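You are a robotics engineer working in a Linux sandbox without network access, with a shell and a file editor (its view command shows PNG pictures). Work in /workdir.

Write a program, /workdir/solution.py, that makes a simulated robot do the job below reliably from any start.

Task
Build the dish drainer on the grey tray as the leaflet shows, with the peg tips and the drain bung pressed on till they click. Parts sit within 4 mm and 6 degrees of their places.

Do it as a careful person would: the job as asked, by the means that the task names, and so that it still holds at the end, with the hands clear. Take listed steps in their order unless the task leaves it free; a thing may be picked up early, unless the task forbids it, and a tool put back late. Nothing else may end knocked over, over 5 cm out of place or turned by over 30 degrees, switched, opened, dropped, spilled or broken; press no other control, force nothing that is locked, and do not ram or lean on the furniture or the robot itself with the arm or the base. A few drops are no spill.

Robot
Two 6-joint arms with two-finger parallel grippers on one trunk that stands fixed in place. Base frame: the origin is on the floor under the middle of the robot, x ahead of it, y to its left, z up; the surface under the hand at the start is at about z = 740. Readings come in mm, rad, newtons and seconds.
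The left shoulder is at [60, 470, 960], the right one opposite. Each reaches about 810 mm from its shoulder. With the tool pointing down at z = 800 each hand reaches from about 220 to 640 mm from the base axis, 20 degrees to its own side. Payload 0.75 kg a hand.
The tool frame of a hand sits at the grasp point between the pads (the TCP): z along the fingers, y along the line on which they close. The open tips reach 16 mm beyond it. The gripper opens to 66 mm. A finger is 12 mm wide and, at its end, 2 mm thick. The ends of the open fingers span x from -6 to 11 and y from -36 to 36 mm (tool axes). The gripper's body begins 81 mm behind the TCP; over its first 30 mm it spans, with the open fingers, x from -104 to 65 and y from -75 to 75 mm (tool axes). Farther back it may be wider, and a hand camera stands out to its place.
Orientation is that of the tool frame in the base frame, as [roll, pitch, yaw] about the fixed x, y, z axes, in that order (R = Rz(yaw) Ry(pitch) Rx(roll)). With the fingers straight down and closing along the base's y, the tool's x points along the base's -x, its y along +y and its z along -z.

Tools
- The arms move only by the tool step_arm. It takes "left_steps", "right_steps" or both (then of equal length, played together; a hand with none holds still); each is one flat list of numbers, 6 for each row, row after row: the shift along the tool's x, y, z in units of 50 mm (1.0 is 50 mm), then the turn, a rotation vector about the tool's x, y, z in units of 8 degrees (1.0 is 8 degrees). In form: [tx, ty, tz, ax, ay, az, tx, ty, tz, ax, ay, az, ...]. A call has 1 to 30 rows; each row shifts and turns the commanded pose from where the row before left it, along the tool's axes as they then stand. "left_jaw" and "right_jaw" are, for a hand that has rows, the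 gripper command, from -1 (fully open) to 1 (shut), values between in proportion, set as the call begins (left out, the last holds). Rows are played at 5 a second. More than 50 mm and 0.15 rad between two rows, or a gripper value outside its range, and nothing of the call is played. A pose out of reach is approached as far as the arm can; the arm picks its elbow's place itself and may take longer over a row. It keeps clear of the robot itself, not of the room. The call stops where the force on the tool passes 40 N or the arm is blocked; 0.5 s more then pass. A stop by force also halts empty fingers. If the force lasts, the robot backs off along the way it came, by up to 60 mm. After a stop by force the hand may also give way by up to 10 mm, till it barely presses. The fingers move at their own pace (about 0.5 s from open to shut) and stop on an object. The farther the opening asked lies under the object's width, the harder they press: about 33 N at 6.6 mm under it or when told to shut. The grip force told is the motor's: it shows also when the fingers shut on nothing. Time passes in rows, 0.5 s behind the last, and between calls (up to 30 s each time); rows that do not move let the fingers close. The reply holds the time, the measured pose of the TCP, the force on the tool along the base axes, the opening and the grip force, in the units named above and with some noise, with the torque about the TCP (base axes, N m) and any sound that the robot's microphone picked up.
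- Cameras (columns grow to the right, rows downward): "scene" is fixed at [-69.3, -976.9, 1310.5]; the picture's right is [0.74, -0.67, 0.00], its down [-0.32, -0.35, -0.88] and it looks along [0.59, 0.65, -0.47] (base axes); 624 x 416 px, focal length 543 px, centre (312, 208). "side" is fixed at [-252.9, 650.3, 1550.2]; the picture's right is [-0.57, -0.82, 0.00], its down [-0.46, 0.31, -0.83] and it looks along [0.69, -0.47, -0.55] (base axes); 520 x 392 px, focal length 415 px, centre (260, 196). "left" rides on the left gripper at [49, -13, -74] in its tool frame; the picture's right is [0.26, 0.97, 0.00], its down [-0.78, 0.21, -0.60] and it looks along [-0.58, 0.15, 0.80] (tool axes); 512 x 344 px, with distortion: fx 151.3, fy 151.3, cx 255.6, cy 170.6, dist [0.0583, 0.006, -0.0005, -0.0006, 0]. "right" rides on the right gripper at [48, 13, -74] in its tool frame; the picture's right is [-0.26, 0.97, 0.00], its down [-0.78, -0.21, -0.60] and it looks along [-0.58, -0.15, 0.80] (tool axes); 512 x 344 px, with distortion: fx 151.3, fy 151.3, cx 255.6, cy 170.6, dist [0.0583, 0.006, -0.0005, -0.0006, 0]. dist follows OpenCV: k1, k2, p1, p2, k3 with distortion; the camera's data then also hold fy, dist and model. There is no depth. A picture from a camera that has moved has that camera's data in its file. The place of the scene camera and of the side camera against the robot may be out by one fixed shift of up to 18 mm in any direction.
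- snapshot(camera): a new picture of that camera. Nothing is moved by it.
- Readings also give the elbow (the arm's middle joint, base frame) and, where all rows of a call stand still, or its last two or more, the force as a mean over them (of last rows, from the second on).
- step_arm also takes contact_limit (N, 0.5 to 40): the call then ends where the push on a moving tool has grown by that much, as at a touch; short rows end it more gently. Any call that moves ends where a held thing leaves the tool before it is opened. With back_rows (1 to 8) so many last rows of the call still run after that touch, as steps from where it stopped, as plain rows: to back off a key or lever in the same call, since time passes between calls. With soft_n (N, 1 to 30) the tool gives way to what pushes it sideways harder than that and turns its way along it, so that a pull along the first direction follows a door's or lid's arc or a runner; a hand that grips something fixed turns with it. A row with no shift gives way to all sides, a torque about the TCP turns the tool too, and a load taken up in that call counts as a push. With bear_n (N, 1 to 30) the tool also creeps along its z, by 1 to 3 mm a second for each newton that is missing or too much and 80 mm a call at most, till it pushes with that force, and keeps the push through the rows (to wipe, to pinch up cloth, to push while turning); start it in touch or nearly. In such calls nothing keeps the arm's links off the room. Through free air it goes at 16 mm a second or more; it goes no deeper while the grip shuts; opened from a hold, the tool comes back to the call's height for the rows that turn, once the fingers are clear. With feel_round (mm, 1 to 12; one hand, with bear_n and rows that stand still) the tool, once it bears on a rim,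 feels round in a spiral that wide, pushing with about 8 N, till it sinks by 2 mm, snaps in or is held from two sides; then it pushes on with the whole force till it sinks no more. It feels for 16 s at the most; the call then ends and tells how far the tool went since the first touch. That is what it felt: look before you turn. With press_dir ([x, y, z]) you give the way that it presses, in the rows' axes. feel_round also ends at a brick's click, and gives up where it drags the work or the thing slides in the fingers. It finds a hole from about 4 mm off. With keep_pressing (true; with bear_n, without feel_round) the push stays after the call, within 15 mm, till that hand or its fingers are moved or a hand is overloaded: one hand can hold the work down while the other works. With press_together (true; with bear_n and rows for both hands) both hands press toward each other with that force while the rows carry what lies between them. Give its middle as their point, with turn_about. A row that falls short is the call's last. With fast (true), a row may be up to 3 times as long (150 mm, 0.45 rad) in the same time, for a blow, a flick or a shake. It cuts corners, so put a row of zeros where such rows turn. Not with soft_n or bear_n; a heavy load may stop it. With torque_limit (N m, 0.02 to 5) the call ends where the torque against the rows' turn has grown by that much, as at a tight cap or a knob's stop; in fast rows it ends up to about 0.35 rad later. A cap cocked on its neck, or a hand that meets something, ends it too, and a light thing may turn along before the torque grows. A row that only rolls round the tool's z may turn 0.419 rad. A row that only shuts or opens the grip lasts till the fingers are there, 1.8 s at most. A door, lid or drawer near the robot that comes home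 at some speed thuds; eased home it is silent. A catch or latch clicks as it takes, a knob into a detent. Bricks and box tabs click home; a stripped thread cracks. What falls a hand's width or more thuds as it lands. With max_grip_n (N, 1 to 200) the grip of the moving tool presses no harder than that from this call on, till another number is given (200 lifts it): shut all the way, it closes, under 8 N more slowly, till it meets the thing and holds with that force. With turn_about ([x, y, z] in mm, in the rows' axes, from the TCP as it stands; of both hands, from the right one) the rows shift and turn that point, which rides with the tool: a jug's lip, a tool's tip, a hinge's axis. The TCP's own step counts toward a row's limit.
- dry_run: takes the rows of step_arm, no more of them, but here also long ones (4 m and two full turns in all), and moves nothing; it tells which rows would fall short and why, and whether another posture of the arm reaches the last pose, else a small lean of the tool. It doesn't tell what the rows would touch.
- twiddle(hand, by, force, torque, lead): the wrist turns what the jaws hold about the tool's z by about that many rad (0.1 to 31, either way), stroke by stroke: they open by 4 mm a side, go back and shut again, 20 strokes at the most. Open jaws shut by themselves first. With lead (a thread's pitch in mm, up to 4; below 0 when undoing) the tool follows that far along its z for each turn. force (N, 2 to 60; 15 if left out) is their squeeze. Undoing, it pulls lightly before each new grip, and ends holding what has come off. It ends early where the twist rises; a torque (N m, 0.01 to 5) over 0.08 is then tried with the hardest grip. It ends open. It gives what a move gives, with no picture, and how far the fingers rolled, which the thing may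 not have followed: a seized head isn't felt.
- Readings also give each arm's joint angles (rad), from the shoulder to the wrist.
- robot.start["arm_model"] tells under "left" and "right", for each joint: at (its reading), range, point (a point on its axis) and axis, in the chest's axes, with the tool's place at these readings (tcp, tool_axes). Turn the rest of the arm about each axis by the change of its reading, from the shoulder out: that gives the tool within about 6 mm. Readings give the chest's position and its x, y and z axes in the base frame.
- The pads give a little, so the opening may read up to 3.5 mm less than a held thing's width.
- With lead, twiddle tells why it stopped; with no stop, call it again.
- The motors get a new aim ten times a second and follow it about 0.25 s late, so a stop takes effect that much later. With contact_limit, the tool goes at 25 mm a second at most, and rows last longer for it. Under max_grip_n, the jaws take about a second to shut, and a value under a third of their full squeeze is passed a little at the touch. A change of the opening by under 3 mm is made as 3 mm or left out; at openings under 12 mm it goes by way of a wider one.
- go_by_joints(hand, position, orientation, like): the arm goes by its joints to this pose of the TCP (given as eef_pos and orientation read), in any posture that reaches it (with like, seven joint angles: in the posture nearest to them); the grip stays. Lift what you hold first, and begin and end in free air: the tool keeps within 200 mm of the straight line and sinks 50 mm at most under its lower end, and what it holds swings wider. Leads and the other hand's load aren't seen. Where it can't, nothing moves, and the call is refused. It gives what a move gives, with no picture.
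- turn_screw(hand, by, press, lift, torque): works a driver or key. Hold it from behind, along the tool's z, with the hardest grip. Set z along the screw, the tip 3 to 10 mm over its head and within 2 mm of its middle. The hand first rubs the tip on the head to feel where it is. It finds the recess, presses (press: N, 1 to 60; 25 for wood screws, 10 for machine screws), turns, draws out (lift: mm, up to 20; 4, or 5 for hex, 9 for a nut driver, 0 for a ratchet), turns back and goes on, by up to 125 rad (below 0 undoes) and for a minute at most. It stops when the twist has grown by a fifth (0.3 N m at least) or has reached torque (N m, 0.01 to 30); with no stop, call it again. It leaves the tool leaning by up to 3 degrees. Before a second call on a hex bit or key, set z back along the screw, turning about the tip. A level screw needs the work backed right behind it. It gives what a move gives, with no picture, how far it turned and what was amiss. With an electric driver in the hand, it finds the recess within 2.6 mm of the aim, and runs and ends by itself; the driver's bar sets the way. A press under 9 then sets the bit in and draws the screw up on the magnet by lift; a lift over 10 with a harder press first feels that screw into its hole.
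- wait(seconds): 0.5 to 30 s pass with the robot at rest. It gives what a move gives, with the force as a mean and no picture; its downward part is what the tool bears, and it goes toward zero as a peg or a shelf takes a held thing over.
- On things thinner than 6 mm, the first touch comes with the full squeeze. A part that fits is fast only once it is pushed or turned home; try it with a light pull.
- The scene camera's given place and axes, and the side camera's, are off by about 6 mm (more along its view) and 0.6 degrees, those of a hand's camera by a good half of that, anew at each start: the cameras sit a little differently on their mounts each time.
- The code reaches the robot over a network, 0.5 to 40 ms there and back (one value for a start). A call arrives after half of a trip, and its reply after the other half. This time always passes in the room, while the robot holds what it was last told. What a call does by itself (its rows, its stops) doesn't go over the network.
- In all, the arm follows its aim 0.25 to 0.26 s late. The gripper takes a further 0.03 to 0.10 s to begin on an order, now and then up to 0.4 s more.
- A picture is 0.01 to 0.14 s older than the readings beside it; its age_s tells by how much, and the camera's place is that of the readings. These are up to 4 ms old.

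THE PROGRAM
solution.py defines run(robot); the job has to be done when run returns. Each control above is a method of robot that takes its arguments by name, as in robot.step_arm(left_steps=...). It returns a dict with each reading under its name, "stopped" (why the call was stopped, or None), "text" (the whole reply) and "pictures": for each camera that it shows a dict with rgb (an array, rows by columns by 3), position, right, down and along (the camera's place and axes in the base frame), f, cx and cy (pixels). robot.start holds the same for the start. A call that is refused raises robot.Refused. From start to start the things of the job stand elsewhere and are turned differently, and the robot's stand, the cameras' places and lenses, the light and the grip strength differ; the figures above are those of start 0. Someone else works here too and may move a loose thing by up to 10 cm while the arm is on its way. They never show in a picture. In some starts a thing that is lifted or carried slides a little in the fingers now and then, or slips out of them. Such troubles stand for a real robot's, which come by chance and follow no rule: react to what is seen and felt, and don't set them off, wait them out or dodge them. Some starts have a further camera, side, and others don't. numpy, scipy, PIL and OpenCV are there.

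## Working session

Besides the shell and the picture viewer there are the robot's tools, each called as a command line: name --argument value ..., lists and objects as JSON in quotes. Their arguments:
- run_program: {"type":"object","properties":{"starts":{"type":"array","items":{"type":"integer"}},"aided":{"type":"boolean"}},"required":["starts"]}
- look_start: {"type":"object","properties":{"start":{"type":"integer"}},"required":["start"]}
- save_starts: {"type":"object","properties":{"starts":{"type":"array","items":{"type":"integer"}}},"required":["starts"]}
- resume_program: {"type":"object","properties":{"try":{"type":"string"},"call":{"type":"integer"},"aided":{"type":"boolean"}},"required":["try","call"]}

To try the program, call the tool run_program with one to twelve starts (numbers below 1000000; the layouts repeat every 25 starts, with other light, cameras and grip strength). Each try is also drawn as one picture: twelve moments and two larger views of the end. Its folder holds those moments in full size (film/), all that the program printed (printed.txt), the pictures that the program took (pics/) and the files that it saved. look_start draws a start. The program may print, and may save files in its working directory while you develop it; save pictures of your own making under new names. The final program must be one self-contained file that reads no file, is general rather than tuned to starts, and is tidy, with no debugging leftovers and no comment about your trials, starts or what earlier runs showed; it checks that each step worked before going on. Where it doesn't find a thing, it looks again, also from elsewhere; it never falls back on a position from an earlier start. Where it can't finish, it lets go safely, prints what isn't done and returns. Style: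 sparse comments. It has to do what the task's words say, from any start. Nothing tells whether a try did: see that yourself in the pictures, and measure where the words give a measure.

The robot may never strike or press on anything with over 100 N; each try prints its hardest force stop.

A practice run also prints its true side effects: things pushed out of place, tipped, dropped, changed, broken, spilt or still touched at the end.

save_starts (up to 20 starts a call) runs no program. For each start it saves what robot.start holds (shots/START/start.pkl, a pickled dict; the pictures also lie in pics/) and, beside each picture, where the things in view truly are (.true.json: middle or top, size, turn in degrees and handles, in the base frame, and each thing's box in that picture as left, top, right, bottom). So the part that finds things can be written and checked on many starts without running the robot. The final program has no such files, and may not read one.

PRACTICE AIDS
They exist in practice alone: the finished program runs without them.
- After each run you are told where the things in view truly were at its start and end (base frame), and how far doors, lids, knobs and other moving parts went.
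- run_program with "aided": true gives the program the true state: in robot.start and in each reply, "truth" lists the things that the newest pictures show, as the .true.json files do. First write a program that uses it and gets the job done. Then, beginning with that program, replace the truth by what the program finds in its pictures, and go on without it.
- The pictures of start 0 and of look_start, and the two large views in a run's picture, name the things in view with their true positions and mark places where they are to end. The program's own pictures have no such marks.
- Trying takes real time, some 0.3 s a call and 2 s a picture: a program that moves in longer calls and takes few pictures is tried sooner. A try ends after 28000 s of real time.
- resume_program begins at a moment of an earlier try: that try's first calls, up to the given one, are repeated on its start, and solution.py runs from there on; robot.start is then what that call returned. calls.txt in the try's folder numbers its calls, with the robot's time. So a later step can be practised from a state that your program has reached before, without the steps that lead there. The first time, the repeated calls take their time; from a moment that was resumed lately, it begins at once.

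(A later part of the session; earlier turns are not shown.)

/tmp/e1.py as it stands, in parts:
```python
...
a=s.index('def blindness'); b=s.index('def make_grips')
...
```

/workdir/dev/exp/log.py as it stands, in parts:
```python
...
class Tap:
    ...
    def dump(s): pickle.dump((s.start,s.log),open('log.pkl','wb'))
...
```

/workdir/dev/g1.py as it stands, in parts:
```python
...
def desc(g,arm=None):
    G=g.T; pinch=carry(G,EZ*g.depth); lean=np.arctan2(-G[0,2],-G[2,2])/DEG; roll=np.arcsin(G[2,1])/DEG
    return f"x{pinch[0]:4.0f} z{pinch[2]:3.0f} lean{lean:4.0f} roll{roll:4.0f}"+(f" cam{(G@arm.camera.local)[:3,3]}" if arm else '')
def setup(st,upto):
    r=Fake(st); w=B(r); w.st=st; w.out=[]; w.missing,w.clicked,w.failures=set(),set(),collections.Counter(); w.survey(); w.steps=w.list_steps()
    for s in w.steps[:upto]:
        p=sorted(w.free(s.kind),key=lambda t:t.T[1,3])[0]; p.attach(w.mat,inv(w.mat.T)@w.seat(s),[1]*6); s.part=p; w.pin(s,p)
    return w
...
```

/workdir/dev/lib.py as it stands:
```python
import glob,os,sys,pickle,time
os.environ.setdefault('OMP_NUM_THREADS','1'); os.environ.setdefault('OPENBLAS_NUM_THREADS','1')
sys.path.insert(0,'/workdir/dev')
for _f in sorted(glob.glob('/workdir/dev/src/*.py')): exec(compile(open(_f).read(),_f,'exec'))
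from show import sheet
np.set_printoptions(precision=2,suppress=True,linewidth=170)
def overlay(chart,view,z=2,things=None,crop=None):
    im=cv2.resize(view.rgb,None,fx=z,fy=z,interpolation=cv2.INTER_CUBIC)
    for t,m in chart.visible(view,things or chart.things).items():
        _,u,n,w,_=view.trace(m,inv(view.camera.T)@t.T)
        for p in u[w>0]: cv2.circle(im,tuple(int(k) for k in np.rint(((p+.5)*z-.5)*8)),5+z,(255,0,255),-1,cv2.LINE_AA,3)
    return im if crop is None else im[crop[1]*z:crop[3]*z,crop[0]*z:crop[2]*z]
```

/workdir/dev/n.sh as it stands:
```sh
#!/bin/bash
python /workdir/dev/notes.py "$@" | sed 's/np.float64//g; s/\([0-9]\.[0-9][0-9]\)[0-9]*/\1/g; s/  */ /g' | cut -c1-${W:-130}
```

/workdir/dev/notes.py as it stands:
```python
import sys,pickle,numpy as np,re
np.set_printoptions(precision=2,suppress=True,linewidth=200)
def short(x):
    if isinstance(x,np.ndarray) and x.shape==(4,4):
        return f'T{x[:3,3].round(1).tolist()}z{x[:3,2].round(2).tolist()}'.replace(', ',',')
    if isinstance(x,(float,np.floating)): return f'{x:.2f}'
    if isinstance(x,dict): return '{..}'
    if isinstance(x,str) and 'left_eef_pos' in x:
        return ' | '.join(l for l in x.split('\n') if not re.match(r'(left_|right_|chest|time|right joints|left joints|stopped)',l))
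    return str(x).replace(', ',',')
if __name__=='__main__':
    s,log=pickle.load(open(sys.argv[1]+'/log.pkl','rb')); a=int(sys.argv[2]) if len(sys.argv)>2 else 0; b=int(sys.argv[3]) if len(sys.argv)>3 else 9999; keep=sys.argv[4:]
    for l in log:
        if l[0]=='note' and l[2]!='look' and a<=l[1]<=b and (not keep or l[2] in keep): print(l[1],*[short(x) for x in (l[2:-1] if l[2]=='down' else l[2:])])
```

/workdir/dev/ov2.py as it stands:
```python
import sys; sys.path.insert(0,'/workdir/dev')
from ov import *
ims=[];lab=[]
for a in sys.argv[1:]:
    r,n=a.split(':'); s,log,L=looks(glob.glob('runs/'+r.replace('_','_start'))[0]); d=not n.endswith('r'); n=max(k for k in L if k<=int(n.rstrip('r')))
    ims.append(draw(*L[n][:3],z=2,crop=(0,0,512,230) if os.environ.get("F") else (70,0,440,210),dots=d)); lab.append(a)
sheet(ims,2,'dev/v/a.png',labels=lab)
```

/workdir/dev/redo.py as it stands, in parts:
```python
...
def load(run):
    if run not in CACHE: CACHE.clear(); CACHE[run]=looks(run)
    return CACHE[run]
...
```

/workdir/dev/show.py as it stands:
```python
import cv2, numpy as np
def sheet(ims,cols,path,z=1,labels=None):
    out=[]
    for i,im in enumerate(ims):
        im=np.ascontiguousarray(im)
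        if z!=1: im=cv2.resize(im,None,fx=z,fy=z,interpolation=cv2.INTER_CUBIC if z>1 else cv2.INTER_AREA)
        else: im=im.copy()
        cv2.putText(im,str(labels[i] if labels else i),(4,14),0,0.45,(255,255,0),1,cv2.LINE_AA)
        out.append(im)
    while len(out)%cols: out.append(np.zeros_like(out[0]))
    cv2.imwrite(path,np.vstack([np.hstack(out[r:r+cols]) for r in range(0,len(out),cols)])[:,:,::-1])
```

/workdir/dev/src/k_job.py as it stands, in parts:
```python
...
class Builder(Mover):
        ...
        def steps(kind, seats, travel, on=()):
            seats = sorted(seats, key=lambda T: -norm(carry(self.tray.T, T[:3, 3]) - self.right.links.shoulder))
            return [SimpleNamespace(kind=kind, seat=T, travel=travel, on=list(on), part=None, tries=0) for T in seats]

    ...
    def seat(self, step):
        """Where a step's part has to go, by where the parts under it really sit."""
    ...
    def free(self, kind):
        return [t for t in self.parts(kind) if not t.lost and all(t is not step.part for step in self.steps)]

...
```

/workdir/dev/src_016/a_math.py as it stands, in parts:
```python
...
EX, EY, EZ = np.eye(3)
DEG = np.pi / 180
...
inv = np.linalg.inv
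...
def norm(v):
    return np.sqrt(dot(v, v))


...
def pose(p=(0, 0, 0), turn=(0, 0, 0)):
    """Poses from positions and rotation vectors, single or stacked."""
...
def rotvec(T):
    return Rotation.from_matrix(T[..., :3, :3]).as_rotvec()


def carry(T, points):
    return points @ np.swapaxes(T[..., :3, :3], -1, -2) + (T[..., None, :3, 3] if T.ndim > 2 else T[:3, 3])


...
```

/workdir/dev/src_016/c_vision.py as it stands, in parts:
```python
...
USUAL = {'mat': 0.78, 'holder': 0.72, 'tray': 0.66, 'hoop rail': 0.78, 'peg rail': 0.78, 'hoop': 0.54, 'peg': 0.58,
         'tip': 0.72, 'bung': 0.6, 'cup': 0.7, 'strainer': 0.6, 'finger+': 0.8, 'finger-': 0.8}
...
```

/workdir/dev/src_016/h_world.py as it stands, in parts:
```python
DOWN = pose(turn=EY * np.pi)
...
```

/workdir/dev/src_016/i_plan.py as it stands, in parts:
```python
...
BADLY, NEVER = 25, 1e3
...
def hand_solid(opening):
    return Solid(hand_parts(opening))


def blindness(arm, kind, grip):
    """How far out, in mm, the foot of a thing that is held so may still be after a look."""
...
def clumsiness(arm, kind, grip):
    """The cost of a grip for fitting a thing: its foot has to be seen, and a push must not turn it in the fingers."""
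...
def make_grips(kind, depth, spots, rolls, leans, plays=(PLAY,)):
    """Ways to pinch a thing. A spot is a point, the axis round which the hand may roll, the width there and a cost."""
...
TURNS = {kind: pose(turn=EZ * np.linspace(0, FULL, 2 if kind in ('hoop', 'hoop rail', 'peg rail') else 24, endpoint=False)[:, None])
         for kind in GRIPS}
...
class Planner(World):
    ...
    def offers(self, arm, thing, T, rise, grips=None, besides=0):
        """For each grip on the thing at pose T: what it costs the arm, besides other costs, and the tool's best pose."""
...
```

View /workdir/dev/v/a.png

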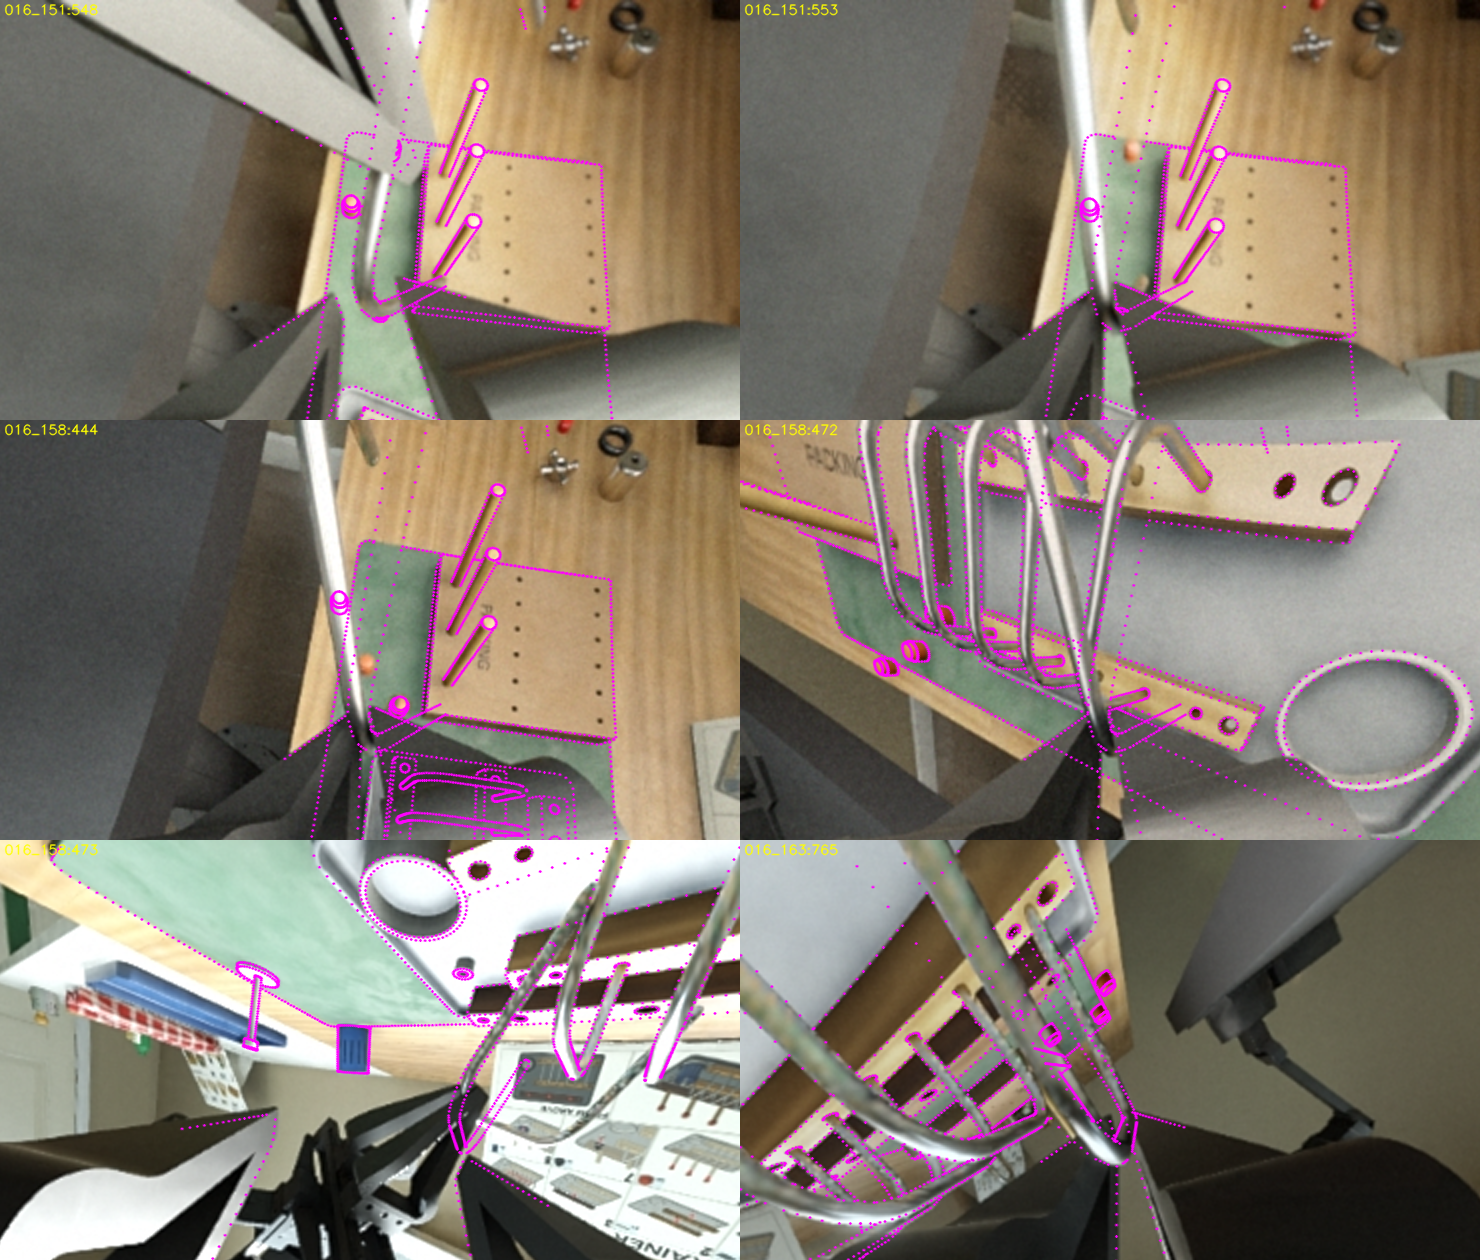

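```bash
cd /workdir; cat > dev/h31.py <<'E'
# how each planned hoop grip held: turn from the planned grip at the first looks, match, width
import sys; sys.path.insert(0,'/workdir/dev')
from lib import *
import collections
def key(g):
    G=g['T']; pinch=carry(G,EZ*g['depth']); 
    if G[0,0]>0: G=pose(turn=EZ*np.pi)@G; pinch=carry(G,EZ*g['depth'])
    lean=np.arctan2(-G[0,2],-G[2,2])/DEG; roll=np.arcsin(G[2,1])/DEG
    return (round(pinch[0]),round(pinch[2]),round(lean),round(roll),round(np.arccos(abs(G[1,1]))/DEG))
R=collections.defaultdict(list)
for run in sys.argv[1:]:
    s,log=pickle.load(open(run+'/log.pkl','rb')); G={}; done=set()
    for l in log:
        if l[0]!='note': continue
        if l[2]=='plan' and l[3]=='hoop':
            p=l[4]
            if st['arms'][p['arm']]['held'] is None: G[p['arm']]=('pick',p['grip'],l[1])
            if 'passing' in p: G[p['passing']['taker']]=('take',p['passing']['grip'],l[1])
        if l[2]=='look':
            st=l[4]; A=st['arms'][l[3]]
            if A['held'] is not None and st['things'][A['held']][0]=='hoop' and l[3] in G and (l[3],G[l[3]][2]) not in done:
                how,g,n=G[l[3]]; done.add((l[3],n)); t=st['things'][A['held']]
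                E=g['T']@inv(A['T'])@t[1]
                if E[0,0]<0: E=E@pose(turn=EZ*np.pi)
                R[key(g)+(how,)].append(f"{norm(rotvec(E))/DEG:.0f}/{t[2]*100:.0f}/{A['width']:.1f}"+(f"({run[5:8]}_{run.split('start')[1]}:{l[1]})" if t[2]<.42 else ''))
for k in sorted(R,key=lambda k:(abs(k[0]),k[1],k[4],k)): print(k,len(R[k]),' '.join(R[k][:7]+[x for x in R[k][7:] if '(' in x]))
E
python dev/h31.py runs/016_* runs/015_* runs/014_* | cut -c1-260
```

```text
(0, 88, -60, 0, 0, 'take') 1 4/45/4.5
(0, 88, -76, 20, 20, 'take') 11 1/49/4.4 2/49/4.1 1/55/4.6 1/53/4.6 1/52/4.6 1/60/4.6 1/58/4.5
(0, 88, -32, -20, 20, 'take') 1 0/67/4.4
(0, 88, -16, -20, 20, 'pick') 3 1/56/4.5 0/53/4.4 1/58/4.4
(0, 88, -16, 20, 20, 'pick') 3 0/63/4.6 1/59/4.6 1/65/4.6
(0, 88, -37, 40, 40, 'pick') 2 1/58/4.4 1/62/4.6
(0, 88, -37, 40, 40, 'take') 1 1/62/4.6
(0, 88, -19, 40, 40, 'pick') 8 0/60/4.6 1/67/4.5 2/50/4.5 1/67/4.5 1/63/4.5 2/66/4.5 0/66/4.6
(0, 88, -19, 40, 40, 'take') 7 1/56/4.4 0/55/4.4 1/56/4.4 1/61/4.4 1/63/4.4 1/62/4.4 1/63/4.4
(0, 88, -63, 60, 60, 'take') 3 0/56/4.6 0/57/4.6 0/57/4.6
(0, 88, -63, -90, 90, 'pick') 2 10/40/3.7(016_153:452) 11/40/3.7(016_153:530)
(0, 88, -63, 90, 90, 'pick') 1 1/47/3.8
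(-18, 88, -60, 0, 0, 'take') 2 1/56/4.5 10/40/4.4(014_123:401)
(-18, 88, -30, 0, 0, 'pick') 4 1/69/4.4 1/62/4.6 0/70/4.4 1/61/4.6
(-18, 88, -30, 0, 0, 'take') 2 0/59/4.5 0/57/4.5
(-18, 88, -15, 0, 0, 'pick') 5 1/69/4.4 0/62/4.7 2/62/4.6 2/59/4.6 0/74/4.6
(18, 88, -60, 0, 0, 'take') 1 1/51/4.6
(18, 88, 30, 0, 0, 'pick') 8 2/47/4.4 2/53/4.4 1/50/4.4 1/45/4.4 1/52/4.4 1/62/4.5 1/62/4.5
(18, 88, 45, 0, 0, 'pick') 11 1/63/4.6 0/67/4.5 0/58/4.5 3/53/4.6 1/57/4.5 1/51/4.5 1/67/4.5
(-18, 88, -76, 20, 20, 'take') 6 1/54/4.6 1/58/4.6 0/59/4.4 1/55/4.6 0/51/4.6 1/61/4.6
(-18, 88, -32, -20, 20, 'pick') 11 1/68/4.6 1/63/4.5 1/66/4.5 1/66/4.6 1/68/4.6 1/67/4.6 1/63/4.7
(-18, 88, -32, -20, 20, 'take') 71 1/48/4.6 0/54/4.4 0/56/4.4 1/52/4.4 1/58/4.4 1/53/4.4 1/47/4.5
(-18, 88, -16, -20, 20, 'pick') 10 1/66/4.4 1/69/4.7 1/70/4.7 0/67/4.7 1/73/4.8 1/73/4.8 1/72/4.4
(-18, 88, -16, -20, 20, 'take') 3 1/63/4.8 2/62/4.5 1/58/4.5
(18, 88, -62, -20, 20, 'take') 1 5/57/4.5
(18, 88, 0, -20, 20, 'pick') 3 2/44/4.5 1/61/4.6 1/62/4.6
(18, 88, 0, -20, 20, 'take') 4 1/51/4.5 1/56/4.5 2/56/4.5 1/58/4.5
(18, 88, 0, 20, 20, 'pick') 2 1/51/4.6 1/41/4.5(014_108:187)
(18, 88, 32, 20, 20, 'pick') 1 1/62/4.4
(18, 88, 47, 20, 20, 'pick') 2 1/58/4.5 2/60/4.5
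(-18, 88, -66, -40, 40, 'take') 1 0/15/3.1(014_108:369)
(-18, 88, -66, 40, 40, 'take') 1 1/57/4.7
(-18, 88, -37, -40, 40, 'take') 4 1/46/4.4 1/49/4.5 2/52/4.5 0/63/4.6
(-18, 88, -37, 40, 40, 'pick') 1 1/65/4.5
(-18, 88, -19, -40, 40, 'pick') 1 1/57/4.5
(-18, 88, -19, -40, 40, 'take') 3 2/62/4.5 2/47/4.5 2/58/4.5
(-18, 88, -19, 40, 40, 'pick') 4 1/69/4.4 1/69/4.4 1/65/4.4 1/61/4.4
(18, 88, -19, 40, 40, 'pick') 31 1/55/4.6 1/54/4.6 1/60/4.6 1/60/4.6 1/59/4.6 1/58/4.5 1/57/4.5
(18, 88, -19, 40, 40, 'take') 23 5/49/4.6 2/54/4.6 1/56/4.6 1/56/4.6 2/56/4.6 1/60/4.6 2/57/4.6
(18, 88, 0, -40, 40, 'take') 2 3/58/2.6 1/57/4.5
(18, 88, 0, 40, 40, 'take') 3 1/58/4.6 1/60/4.5 1/60/4.5
(18, 88, 19, -40, 40, 'pick') 1 2/56/4.5
(18, 88, 19, -40, 40, 'take') 2 0/48/4.4 1/50/4.4
(-18, 88, -63, 60, 60, 'take') 1 0/53/4.6
(-18, 88, -49, -60, 60, 'take') 15 1/55/4.7 2/54/4.7 2/51/4.7 1/52/4.8 2/53/4.8 1/53/4.8 2/52/4.8
(-18, 88, -49, 60, 60, 'take') 1 0/61/4.6
(18, 88, -63, -60, 60, 'take') 1 2/59/4.6
(18, 88, -49, 60, 60, 'take') 1 0/53/4.4
(18, 88, -28, 60, 60, 'pick') 3 1/59/4.5 1/52/4.4 1/53/4.6
(18, 88, -28, 60, 60, 'take') 8 1/49/4.5 1/44/4.4 1/46/4.4 1/39/4.5(014_103:411) 1/41/4.5(014_103:464) 2/49/4.6 4/52/4.6
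(18, 88, 0, 60, 60, 'take') 3 2/55/4.4 1/54/4.4 2/55/2.9
(-18, 88, -90, 90, 90, 'pick') 1 1/53/4.5
(-18, 88, -63, 90, 90, 'pick') 1 4/62/4.5
(-18, 88, 90, -90, 90, 'pick') 1 1/39/3.7(016_153:425)
(-41, 81, -15, 0, 0, 'pick') 10 0/70/4.8 2/69/5.0 1/61/5.1 2/60/5.1 0/74/5.0 0/73/5.0 0/73/4.9
(-41, 81, -15, 0, 0, 'take') 1 0/68/4.6
(41, 81, 30, 0, 0, 'pick') 2 1/52/5.0 0/65/5.0
(-41, 81, -29, 14, 20, 'pick') 1 4/66/5.0
(-41, 81, -13, -14, 20, 'pick') 12 2/70/5.3 6/61/5.1 4/72/5.2 4/72/5.1 3/73/5.1 3/70/5.3 3/63/5.0
(41, 81, 29, -14, 20, 'pick') 24 0/54/5.3 2/38/5.0(016_154:303) 1/59/5.3 2/69/5.1 2/65/5.1 1/70/5.1 1/68/5.1
(41, 81, 29, 14, 20, 'pick') 4 2/67/5.2 2/63/5.1 2/42/5.1(016_167:284) 2/49/5.1
(-41, 81, -26, -27, 40, 'pick') 1 5/59/5.7
(-41, 81, -8, -27, 40, 'pick') 7 5/44/5.3 2/49/6.0 4/49/5.8 3/66/5.8 7/63/5.2 5/69/5.4 6/60/5.6
(41, 81, 8, -27, 40, 'take') 2 0/16/4.8(016_151:553) 0/20/4.9(016_158:444)
(-48, 52, -15, 0, 0, 'take') 1 5/53/4.6
(48, 52, 14, 0, 20, 'take') 3 0/67/4.5 0/59/4.5 0/55/4.5
```

```bash
cd /workdir; cat > dev/g3.py <<'E'
import sys; sys.path.insert(0,'/workdir/dev')
from g1 import *
w=setup(1,3); R=w.right; Lf=w.left
bar=[((x,0,88),EX,6,0) for x in (-18,-9,0,9,18)]
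TK=make_grips('hoop',7,bar,range(-50,51,10),range(-50,31,10))
cl=np.array([clumsiness(R,'hoop',g) for g in TK]); bl=np.array([blindness(R,'hoop',g) for g in TK])
print('taker clumsiness: rows roll, cols lean')
for x in (-18,-9,0,9,18):
    print('x',x)
    for roll in range(-50,51,10):
        row=[]
        for lean in range(-50,31,10):
            T=pose((x,0,88),EX*roll*DEG)@pose(turn=EY*lean*DEG)@DOWN@pose(-EZ*7)
            i=[i for i,g in enumerate(TK) if np.allclose(g.T,T)]
            row.append(f'{cl[i[0]]:3.0f}' if i else '  -')
        if min(float(r.replace('-','99')) for r in row)<5: print('   ',f'{roll:4}',*row)
E
python dev/g3.py
```

```text
taker clumsiness: rows roll, cols lean
x -18
x -9
x 0
x 9
     -30   7  11  16  13   4   4  34  35  35
     -20   8  11  16   9   1   2  30  30  30
     -10   9  14  17   9   1  30  30  30  30
      30  17  37  13   5   2  30  30  30  30
      40  38  12   7   3   2  30  30  30  30
      50  37   8   5   4   4  35  37  38  39
x 18
     -50   4   9  26  43  47  23  21  41  51
     -30   5   8  18  27  17   4   6  35  35
     -20   6  10  19  25   6   1  31  31  31
     -10   7  12  20  25   2   2  31  31  31
      30  15  35  20   5   1   6  31  31  31
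      40  38  13   9   3   1   3  31  31  31
      50  38   7   5   1   3   7  37  39  39
```

```bash
cd /workdir; cat > dev/g4.py <<'E'
import sys; sys.path.insert(0,'/workdir/dev')
from g1 import *
import lib
bar=[((x,0,88),EX,6,0) for x in (9,18)]
w=setup(1,3); R=w.right
TK=make_grips('hoop',7,bar,range(-50,51,10),range(-30,1,10)); TK=[g for g in TK if clumsiness(R,'hoop',g)<2.6]
GV=make_grips('hoop',7,[((x,0,88),EX,6,0) for x in (-18,18)],range(-60,61,10),range(-75,76,10))+make_grips('hoop',7,[((48*s,0,z),EZ,6,0) for s in (1,-1) for z in (58,45)],range(-90,91,15),range(-75,76,10))+make_grips('hoop',7,[((41.2*s,0,81.2),EZ,6,0) for s in (1,-1)],[0],range(-75,76,5))
print(len(TK),len(GV))
H=hand_solid(19)
gap=np.array([[[H.gap(H,inv(a.T)@t@b.T) for t in TURNS['hoop']] for b in TK] for a in GV]).max(2)
ang=np.array([[[(inv(a.T)@t@b.T)[2,2] for t in TURNS['hoop']] for b in TK] for a in GV])
pickle.dump((TK,GV,gap),open('dev/g4.pkl','wb'))
for st,k in ((1,0),(1,2),(1,4),(1,5),(13,1),(13,3),(18,5),(0,3),(0,5),(23,2),(19,0),(19,3)):
    w=setup(st,3+k); s=w.steps[3+k]; goal=w.seat(s); t=sorted(w.free('hoop'),key=lambda t:t.T[1,3])[0]
    c,_=w.offers(w.right,t,goal,34,TK,[clumsiness(w.right,'hoop',g) for g in TK]); p,_=w.offers(w.left,t,t.T,30,GV)
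    tot=p[:,None]+c+NEVER*(gap<3)+np.maximum(14-gap,0)**2/60
    print('layout',st,k,'best set',c.min().round(1),desc(TK[c.argmin()]))
    for f in np.argsort(tot,axis=None)[:3]:
        i,j=np.unravel_index(f,tot.shape); print(f'    {tot[i,j]:.1f} gap {gap[i,j]:.0f} give {p[i]:.1f}',desc(GV[i]),f'| take {c[j]:.1f}',desc(TK[j]))
E
time python dev/g4.py
```

```text
13 843
layout 1 0 best set 1.2 x  18 z 88 lean  -0 roll -20
    8.6 gap 5 give 6.1 x  18 z 88 lean  59 roll -30 | take 1.2 x  18 z 88 lean  -0 roll -20
    9.4 gap 7 give 1.7 x  18 z 88 lean  37 roll  20 | take 6.8 x  18 z 88 lean -15 roll  50
    10.7 gap 4 give 2.2 x  18 z 88 lean  28 roll  30 | take 6.8 x  18 z 88 lean -15 roll  50
layout 1 2 best set 1.2 x  18 z 88 lean  -0 roll -20
    5.9 gap 13 give 2.8 x  48 z 58 lean  31 roll   0 | take 3.2 x   9 z 88 lean -12 roll  30
    6.1 gap 6 give 2.8 x  48 z 58 lean  31 roll   0 | take 2.3 x  18 z 88 lean -12 roll  30
    6.5 gap 10 give 1.8 x  48 z 58 lean  22 roll   0 | take 4.5 x  18 z 88 lean -30 roll  50
layout 1 4 best set 1.2 x  18 z 88 lean  -0 roll -20
    5.7 gap 10 give 1.5 x  48 z 58 lean  22 roll   0 | take 4.0 x  18 z 88 lean -30 roll  50
    5.8 gap 13 give 2.9 x  48 z 58 lean  31 roll   0 | take 2.9 x   9 z 88 lean -12 roll  30
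    5.8 gap 6 give 2.9 x  48 z 58 lean  31 roll   0 | take 1.9 x  18 z 88 lean -12 roll  30
layout 1 5 best set 1.2 x  18 z 88 lean  -0 roll -20
    5.5 gap 10 give 1.5 x  48 z 58 lean  22 roll   0 | take 3.8 x  18 z 88 lean -30 roll  50
    5.7 gap 8 give 3.2 x -18 z 88 lean -10 roll -60 | take 1.9 x  18 z 88 lean -12 roll  30
    5.9 gap 6 give 0.9 x  48 z 58 lean  24 roll   0 | take 3.8 x  18 z 88 lean -30 roll  50
layout 13 1 best set 1.0 x   9 z 88 lean -10 roll -10
    6.5 gap 8 give 4.0 x  48 z 58 lean  31 roll   0 | take 2.0 x   9 z 88 lean -11 roll -20
    7.8 gap 8 give 5.8 x  18 z 88 lean  53 roll -40 | take 1.4 x  18 z 88 lean  -0 roll -20
    8.0 gap 7 give 2.2 x  18 z 88 lean  37 roll  20 | take 4.9 x  18 z 88 lean -15 roll  50
layout 13 3 best set 1.0 x   9 z 88 lean -10 roll -10
    7.0 gap 10 give 1.5 x  48 z 58 lean  22 roll   0 | take 5.3 x  18 z 88 lean -30 roll  50
    7.4 gap 6 give 0.9 x  48 z 58 lean  24 roll   0 | take 5.3 x  18 z 88 lean -30 roll  50
    7.5 gap 6 give 1.2 x  41 z 81 lean  35 roll   0 | take 5.3 x  18 z 88 lean -30 roll  50
layout 18 5 best set 1.1 x   9 z 88 lean -10 roll -10
    4.9 gap 9 give 2.3 x -18 z 88 lean -23 roll -50 | take 2.2 x  18 z 88 lean -13 roll  40
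    5.0 gap 8 give 2.2 x -18 z 88 lean  -8 roll -50 | take 2.2 x  18 z 88 lean -13 roll  40
    5.5 gap 8 give 3.2 x -18 z 88 lean -10 roll -60 | take 1.6 x  18 z 88 lean -12 roll  30
layout 0 3 best set 1.0 x   9 z 88 lean -10 roll -10
    5.5 gap 8 give 3.2 x  48 z 58 lean  31 roll   0 | take 1.8 x   9 z 88 lean -11 roll -20
    6.6 gap 4 give 1.2 x  41 z 81 lean  35 roll   0 | take 3.7 x  18 z 88 lean -25 roll  40
    6.6 gap 5 give 1.7 x  41 z 81 lean  40 roll   0 | take 3.7 x  18 z 88 lean -25 roll  40
layout 0 5 best set 1.0 x   9 z 88 lean -10 roll -10
    4.9 gap 9 give 2.3 x -18 z 88 lean -23 roll -50 | take 2.2 x  18 z 88 lean -13 roll  40
    5.0 gap 8 give 2.2 x -18 z 88 lean  -8 roll -50 | take 2.2 x  18 z 88 lean -13 roll  40
    5.5 gap 11 give 3.2 x -18 z 88 lean -10 roll -60 | take 2.2 x  18 z 88 lean -13 roll  40
layout 23 2 best set 1.5 x  18 z 88 lean -12 roll  30
    5.6 gap 13 give 3.6 x  48 z 58 lean  31 roll   0 | take 2.0 x   9 z 88 lean -12 roll  30
    6.1 gap 9 give 3.6 x  48 z 58 lean  31 roll   0 | take 2.1 x  18 z 88 lean -13 roll  40
    6.2 gap 6 give 1.2 x  41 z 81 lean  35 roll   0 | take 4.0 x  18 z 88 lean -30 roll  50
layout 19 0 best set 1.9 x   9 z 88 lean -10 roll -10
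    5.0 gap 13 give 2.9 x -48 z 58 lean -51 roll   0 | take 2.1 x   9 z 88 lean -11 roll -20
    5.0 gap 16 give 2.9 x -48 z 58 lean -51 roll   0 | take 2.2 x  18 z 88 lean -12 roll  30
    5.2 gap 24 give 2.9 x -48 z 58 lean -51 roll   0 | take 2.3 x  18 z 88 lean  -0 roll -20
layout 19 3 best set 1.3 x   9 z 88 lean -10 roll -10
    10.8 gap 5 give 2.5 x  48 z 58 lean  18 roll   0 | take 7.1 x  18 z 88 lean -15 roll  50
    13.5 gap 10 give 1.5 x  48 z 58 lean  22 roll   0 | take 11.7 x  18 z 88 lean -30 roll  50
    13.9 gap 6 give 0.9 x  48 z 58 lean  24 roll   0 | take 11.7 x  18 z 88 lean -30 roll  50
real	0m22.488s
user	0m22.349s
sys	0m0.128s
```

```bash
cd /workdir; python dev/h29.py runs/016_* runs/015_* runs/014_* runs/013_* runs/012_* | cut -c1-200; cat > dev/h32.py <<'E'
# holder quality at each look where it shows, near picks
import sys; sys.path.insert(0,'/workdir/dev')
from lib import *
for run in sys.argv[1:]:
    s,log=pickle.load(open(run+'/log.pkl','rb')); out=[]; prev=None
    for l in log:
        if l[0]!='note' or l[2]!='look': continue
        st=l[4]; A=st['arms'][l[3]]; H=st['things'][5]
        if prev and A['held'] is not None and all(a['held'] is None for a in prev['arms'].values()) and st['things'][A['held']][0] in('hoop','peg'):
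            P=prev['things'][5]; out.append(f"{P[2]*100:.0f}>{H[2]*100:.0f}"+(f"/{H[3]:.0f}@{l[1]}" if H[2]<.5 else ''))
        prev=st
    print(run[5:],*out)
E
python dev/h32.py runs/016_* runs/015_*
```

```text
016 153 picks 13 180 peg rail pick#3 at lift z805 -> 0.98 [ 505. -589.  751.] | 350 hoop pick#9 +1 z929 -> 0.70 [ 531. -193.  755.] | 505 hoop pick#11 at lift z808 -> 0.80 [ 525. -198.  756.]
016 158 picks 14 66 hoop rail pick#0 at lift z802 -> 1.15 [ 471. -418.  751.]
016 163 picks 21 209 peg rail pick#7 +3 z806 -> 1.02 [ 437. -111.  756.]
016 168 picks 14 68 hoop rail pick#1 +1 z892 -> 1.19 [ 471. -517.  754.] | 488 hoop pick#12 +90 z1019 -> 0.98 [346.  10. 756.]
015 143 picks 26 801 bung pick#21 +83 z908 -> 0.91 [ 604. -356.  766.]
014 108 picks 25 431 hoop pick#8 +62 z961 -> 0.77 [288.  11. 764.]
014 112 picks 20 70 hoop rail pick#1 +1 z862 -> 1.15 [ 412. -513.  753.] | 91 hoop rail pick#2 +1 z861 -> 1.05 [ 434. -228.  757.]
013 96 picks 24 1161 peg pick#24 +1 z982
012 54 picks 23 1406 hoop pick#15 +193 z874 -> 0.74 [ 431. -245.  785.]
012 67 picks 24 1218 bung pick#21 at lift z792 -> 0.89 [ 296. -648.  743.]
012 68 picks 14 724 hoop pick#14 +1 z968 -> 0.53 [ 467. -580.  754.]
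012 73 picks 13 910 hoop pick#13 +1 z987 -> 0.67 [509. -51. 752.]
016_start151 53>49/49@165 72>64 43>44/71@266 60>64 68>59 43>40/46@537
016_start153 28>23/50@232 36>33/62@262 46>44/61@297 53>72 72>69 76>69 64>66 63>55
016_start154 55>32/51@171 38>45/57@203 54>44/62@254 51>51 47>34/70@351 56>41/61@400 68>49/117@488 49>41/99@523 40>27/85@563
016_start156 83>82 83>78 83>81 84>84 77>83 52>45/65@429 70>64 81>68 70>52
016_start158 88>82 64>82 58>85 63>82 60>83 37>37/47@427
016_start160 50>29/52@344 39>40/60@380 32>49/58@412 52>84 51>82 65>75 68>47/114@606 68>55 32>50
016_start163 54>24/38@230 28>39/67@401 66>59 68>60 50>50/69@615 41>37/68@727
016_start167 52>23/51@164 34>50 50>51 47>51 51>74 44>51 80>56 52>44/100@477 35>52
016_start168 68>40/52@188 51>56 53>60 55>69 71>90 65>14/93@398 0>0/0@684
016_start171 65>38/24@179 48>40/45@231 60>39/47@278 48>44/54@346 70>78 56>75 76>75 44>38/96@541 64>20/72@594
016_start173 70>78 66>70 76>87 75>89 71>86 68>70 71>63 70>50/126@654 55>59
016_start174 46>26/53@201 44>47/63@237 46>48/60@268 59>76 46>47/69@370 55>57 78>84 62>55 43>59
015_start125 74>67 48>67 91>86 92>91 94>93 91>95 83>80 73>55 50>48/60@735
015_start131 44>26/67@366 35>50/63@444 66>81 64>38/52@579 64>30/45@658 74>41/53@699 83>80 50>43/100@779 61>62
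015_start135 44>16/52@275 40>42/51@311 28>36/57@393 59>59 51>51 62>81 77>64 56>55 64>58
015_start136 47>35/59@162 59>77 42>44/61@350 60>81 66>55 41>39/52@613 70>58 64>49/128@682 61>64
015_start138 52>30/35@279 56>86 74>87 74>91 70>71 85>89
015_start141 70>59 33>39/60@200 26>46/57@238 50>29/29@276 62>53 63>86 69>63 61>50/86@927 52>55
015_start143 56>27/50@164 37>31/54@200 18>35/23@238 60>53 60>41/67@329 59>79 61>68 65>62 68>60
015_start145 55>40/53@168 50>51 55>78 39>42/59@297 42>42/60@361 51>50/58@415 83>58 56>46/119@547 24>20/61@587
015_start146 76>57 56>71 69>62
015_start149 47>23/55@251 37>31/63@289 35>43/65@325 56>60 54>52 40>37/62@892 75>75
```

```bash
cd /workdir; F=1 python dev/ov2.py 016_171:594 016_153:232 016_168:398 015_135:275; bash dev/n.sh runs/016_start171 560 700 setback find; bash dev/n.sh runs/016_start160 1 900 setback find | head
```

```text
601 setback the holder is not where it was
610 find holder 5 1.09 T[564.1,154.0,749.2]z[0.01,0.01,1.0] 3
671 setback the holder is not where it was
683 find holder 5 1.37 T[564.4,154.0,749.4]z[0.01,0.0,1.0] 3
39 find tray 15 0.99 T[478.8,-264.8,751.7]z[0.0,-0.0,1.0] 16
39 find cup 16 0.90 T[646.3,-663.6,747.8]z[-0.01,0.0,1.0] 16
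39 find strainer 17 0.94 T[415.6,-660.2,751.6]z[0.0,0.0,1.0] 16
39 find peg rail 18 0.96 T[482.2,-583.1,750.9]z[0.0,0.0,1.0] 16
39 find hoop rail 19 1.12 T[507.6,-533.1,751.2]z[0.0,0.0,1.0] 16
39 find hoop rail 20 0.89 T[288.1,-280.0,753.1]z[-1.0,0.05,0.0] 16
39 find tip 21 1.02 T[316.1,-71.9,752.0]z[0.0,0.0,1.0] 16
43 find tip 21 0.97 T[315.5,-71.8,753.3]z[-0.01,-0.01,1.0] 2
43 find tip 22 0.98 T[314.4,-32.9,752.0]z[0.0,0.0,1.0] 16
47 find tip 22 0.97 T[314.0,-32.9,753.9]z[-0.02,0.01,1.0] 2
```

View /workdir/dev/v/a.png

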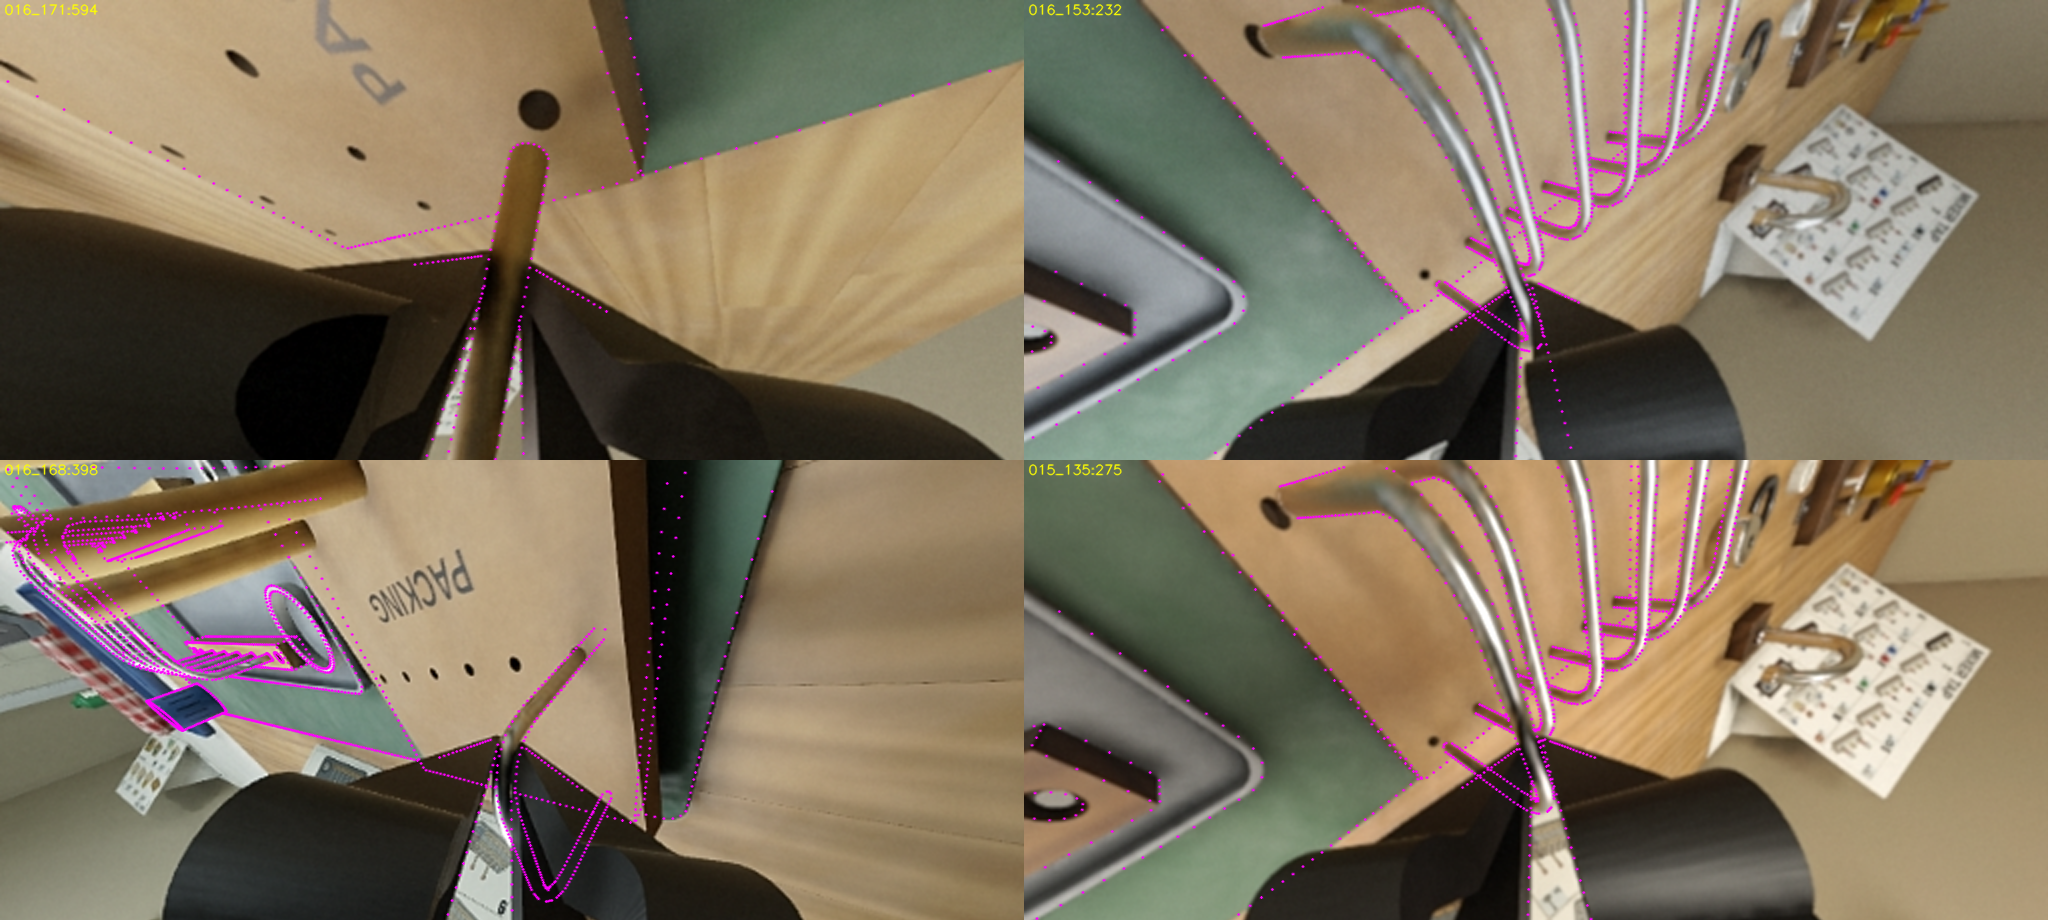

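```bash
cd /workdir; cat > dev/h33.py <<'E'
import sys; sys.path.insert(0,'/workdir/dev')
from lib import *
np.set_printoptions(precision=1,suppress=True,linewidth=200)
ok=[];bad=[]
for run in sys.argv[1:]:
    s,log=pickle.load(open(run+'/log.pkl','rb')); cur=None; tries=[]
    for l in log:
        if l[0]!='note': continue
        if l[2]=='plan': cur=l[3]=='hoop'; tries=[]
        if l[2]=='near' and cur: tries.append([l[4][2]])
        if l[2]=='down' and cur and tries: tries[-1].append(l[4][2]-l[3])
        if l[2] in('released','setback') and cur and tries:
            if l[2]=='released': ok.append(tries.pop())
            bad+=tries; cur=None
A=np.array([t for t in ok if len(t)==6]); print(len(ok),len(A)); print(np.percentile(A,[5,25,50,75,90,97,100],axis=0)); print([np.round(t,1).tolist() for t in ok if len(t)!=6])
print('failed'); 
for n in range(2,7): print(n,sum(len(t)==n for t in bad),[np.round(t[1:],1).tolist() for t in bad if len(t)==n][:24])
E
python dev/h33.py runs/016_*
```

```text
67 67
[[24.  -1.4 -1.5 -1.2 -1.5 -0.3]
 [24.3 -0.9 -0.9 -0.7 -0.7  0.2]
 [24.5 -0.3 -0.3 -0.3 -0.3  0.7]
 [24.7  0.   0.   0.1  0.   1.5]
 [25.   0.4  0.4  0.4  0.4  2.1]
 [25.1  1.2  0.9  0.7  0.6  3.4]
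 [26.5  1.9  1.1  1.   1.2  3.8]]
[]
failed
2 50 [[2.5], [2.5], [2.6], [3.0], [2.9], [2.9], [2.9], [3.0], [2.9], [3.1], [3.0], [3.4], [2.6], [4.2], [4.2], [4.1], [4.3], [4.5], [2.3], [3.6], [3.9], [4.6], [4.5], [4.6]]
3 9 [[1.1, 4.0], [1.4, 4.4], [0.7, 2.8], [0.0, 2.7], [0.3, 2.7], [0.3, 2.5], [1.5, 4.4], [2.2, 5.2], [0.8, 3.6]]
4 4 [[-0.1, 0.4, 3.2], [-0.9, 0.5, 3.7], [-0.3, 1.5, 4.7], [-1.2, 0.6, 3.4]]
5 0 []
6 10 [[-0.3, -0.3, -0.4, 0.5, -0.1], [-0.5, -0.7, -0.7, -0.0, -0.1], [-0.5, -0.8, 0.0, 0.3, -0.3], [-1.4, -0.7, -0.7, -0.3, -0.1], [0.0, 0.1, -0.2, 0.0, 0.0], [-0.2, 0.0, -0.3, -0.8, 0.5], [-0.7, -0.5, 0.2, 1.0, 2.7], [-1.7, 0.2, 1.3, 1.8, 6.5], [1.2, 2.6, 4.0, 7.2, 13.3], [-0.0, -0.5, -0.7, 0.1, -0.5]]
```

```bash
cd /workdir; cat > dev/h34.py <<'E'
# quality of held things by kind (own camera / other camera)
import sys; sys.path.insert(0,'/workdir/dev')
from lib import *
import collections
np.set_printoptions(precision=2,suppress=True,linewidth=200)
R=collections.defaultdict(list)
for run in sys.argv[1:]:
    s,log=pickle.load(open(run+'/log.pkl','rb'))
    for l in log:
        if l[0]=='note' and l[2]=='look':
            st=l[4]
            for h,A in st['arms'].items():
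                if A['held'] is not None and A['held'] in l[5]:
                    k,T,m,sh=st['things'][A['held']]; R[k,h==l[3]].append((m*sh/(sh+3)/USUAL[k],sh,f"{run[5:8]}_{run.split('start')[1]}:{l[1]}"))
for k in sorted(R):
    q=np.array([r[0] for r in R[k]]); sh=np.array([r[1] for r in R[k]]); low={}
    for r in R[k]:
        if r[0]<.58: low.setdefault(r[2].split(':')[0],[]).append(f"{r[2].split(':')[1]}={r[0]*100:.0f}/{r[1]:.0f}")
    print(k,len(q),np.percentile(q,[1,5,20,50]),np.percentile(sh,[1,50]).round(),*[a+':'+','.join(b[:3])+('..' if len(b)>3 else '') for a,b in low.items()])
E
python dev/h34.py runs/016_* runs/015_* | cut -c1-700
```

```text
('bung', False) 31 [0.13 0.37 0.82 0.94] [ 4. 28.] 016_156:836=24/5,842=9/3 016_171:943=50/7
('bung', True) 108 [0.35 0.61 0.74 0.87] [22. 40.] 016_173:947=35/50,952=48/51,954=36/50.. 015_125:899=54/42
('cup', True) 61 [0.67 0.79 0.87 0.99] [ 79. 139.]
('hoop', False) 728 [0.31 0.39 0.86 0.98] [ 47. 107.] 016_151:592=47/47,605=38/54,622=36/47.. 016_168:403=38/103,459=25/69,462=23/108.. 016_173:248=34/99,250=46/101,252=29/99 015_141:739=30/75,743=47/101,745=46/103 015_143:277=37/128 015_146:316=32/125
('hoop', True) 1184 [0.18 0.67 0.86 0.98] [35. 94.] 016_151:553=28/55,558=32/57,560=16/58.. 016_154:306=36/96,355=29/104 016_158:444=35/69,448=45/69,450=27/70.. 016_163:765=46/116,783=38/115,787=31/117.. 016_168:457=44/31 016_173:244=35/107 015_141:320=53/97 015_149:261=54/106
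('hoop rail', False) 54 [0.1  0.11 0.6  0.9 ] [ 58. 109.] 016_160:233=44/67 016_163:113=9/65,115=12/60 015_131:267=42/69,269=35/63 015_135:158=14/98,160=10/109,162=13/116..
('hoop rail', True) 297 [0.46 0.78 0.88 0.96] [ 56. 130.] 016_163:92=46/64,124=19/67,127=43/67 016_174:98=23/61 015_131:276=51/67,279=50/69 015_135:137=54/83 015_138:169=52/64 015_149:105=58/54
('peg', False) 25 [0.76 0.9  0.96 1.08] [32. 73.]
('peg', True) 257 [0.71 0.77 0.96 1.07] [33. 71.]
('peg rail', False) 6 [1.04 1.05 1.06 1.09] [182. 184.]
('peg rail', True) 117 [0.61 0.64 0.71 0.84] [ 87. 110.] 016_151:134=21/110
('strainer', True) 56 [0.64 0.8  0.94 1.03] [23. 88.] 016_173:1256=47/31
('tip', False) 85 [0.19 0.3  0.77 0.88] [ 4. 13.] 016_154:662=33/11,668=28/4 016_174:756=58/11,762=45/11 015_135:1044=17/9,1050=30/9,1058=28/9..
('tip', True) 257 [0.29 0.58 0.75 0.85] [27. 54.] 016_167:596=36/53,599=24/45,601=16/39.. 016_174:716=57/58,787=45/45 015_135:1074=35/60,1080=33/59,1082=39/60.. 015_141:1080=48/51 015_143:579=52/27,581=50/27,584=54/27
```

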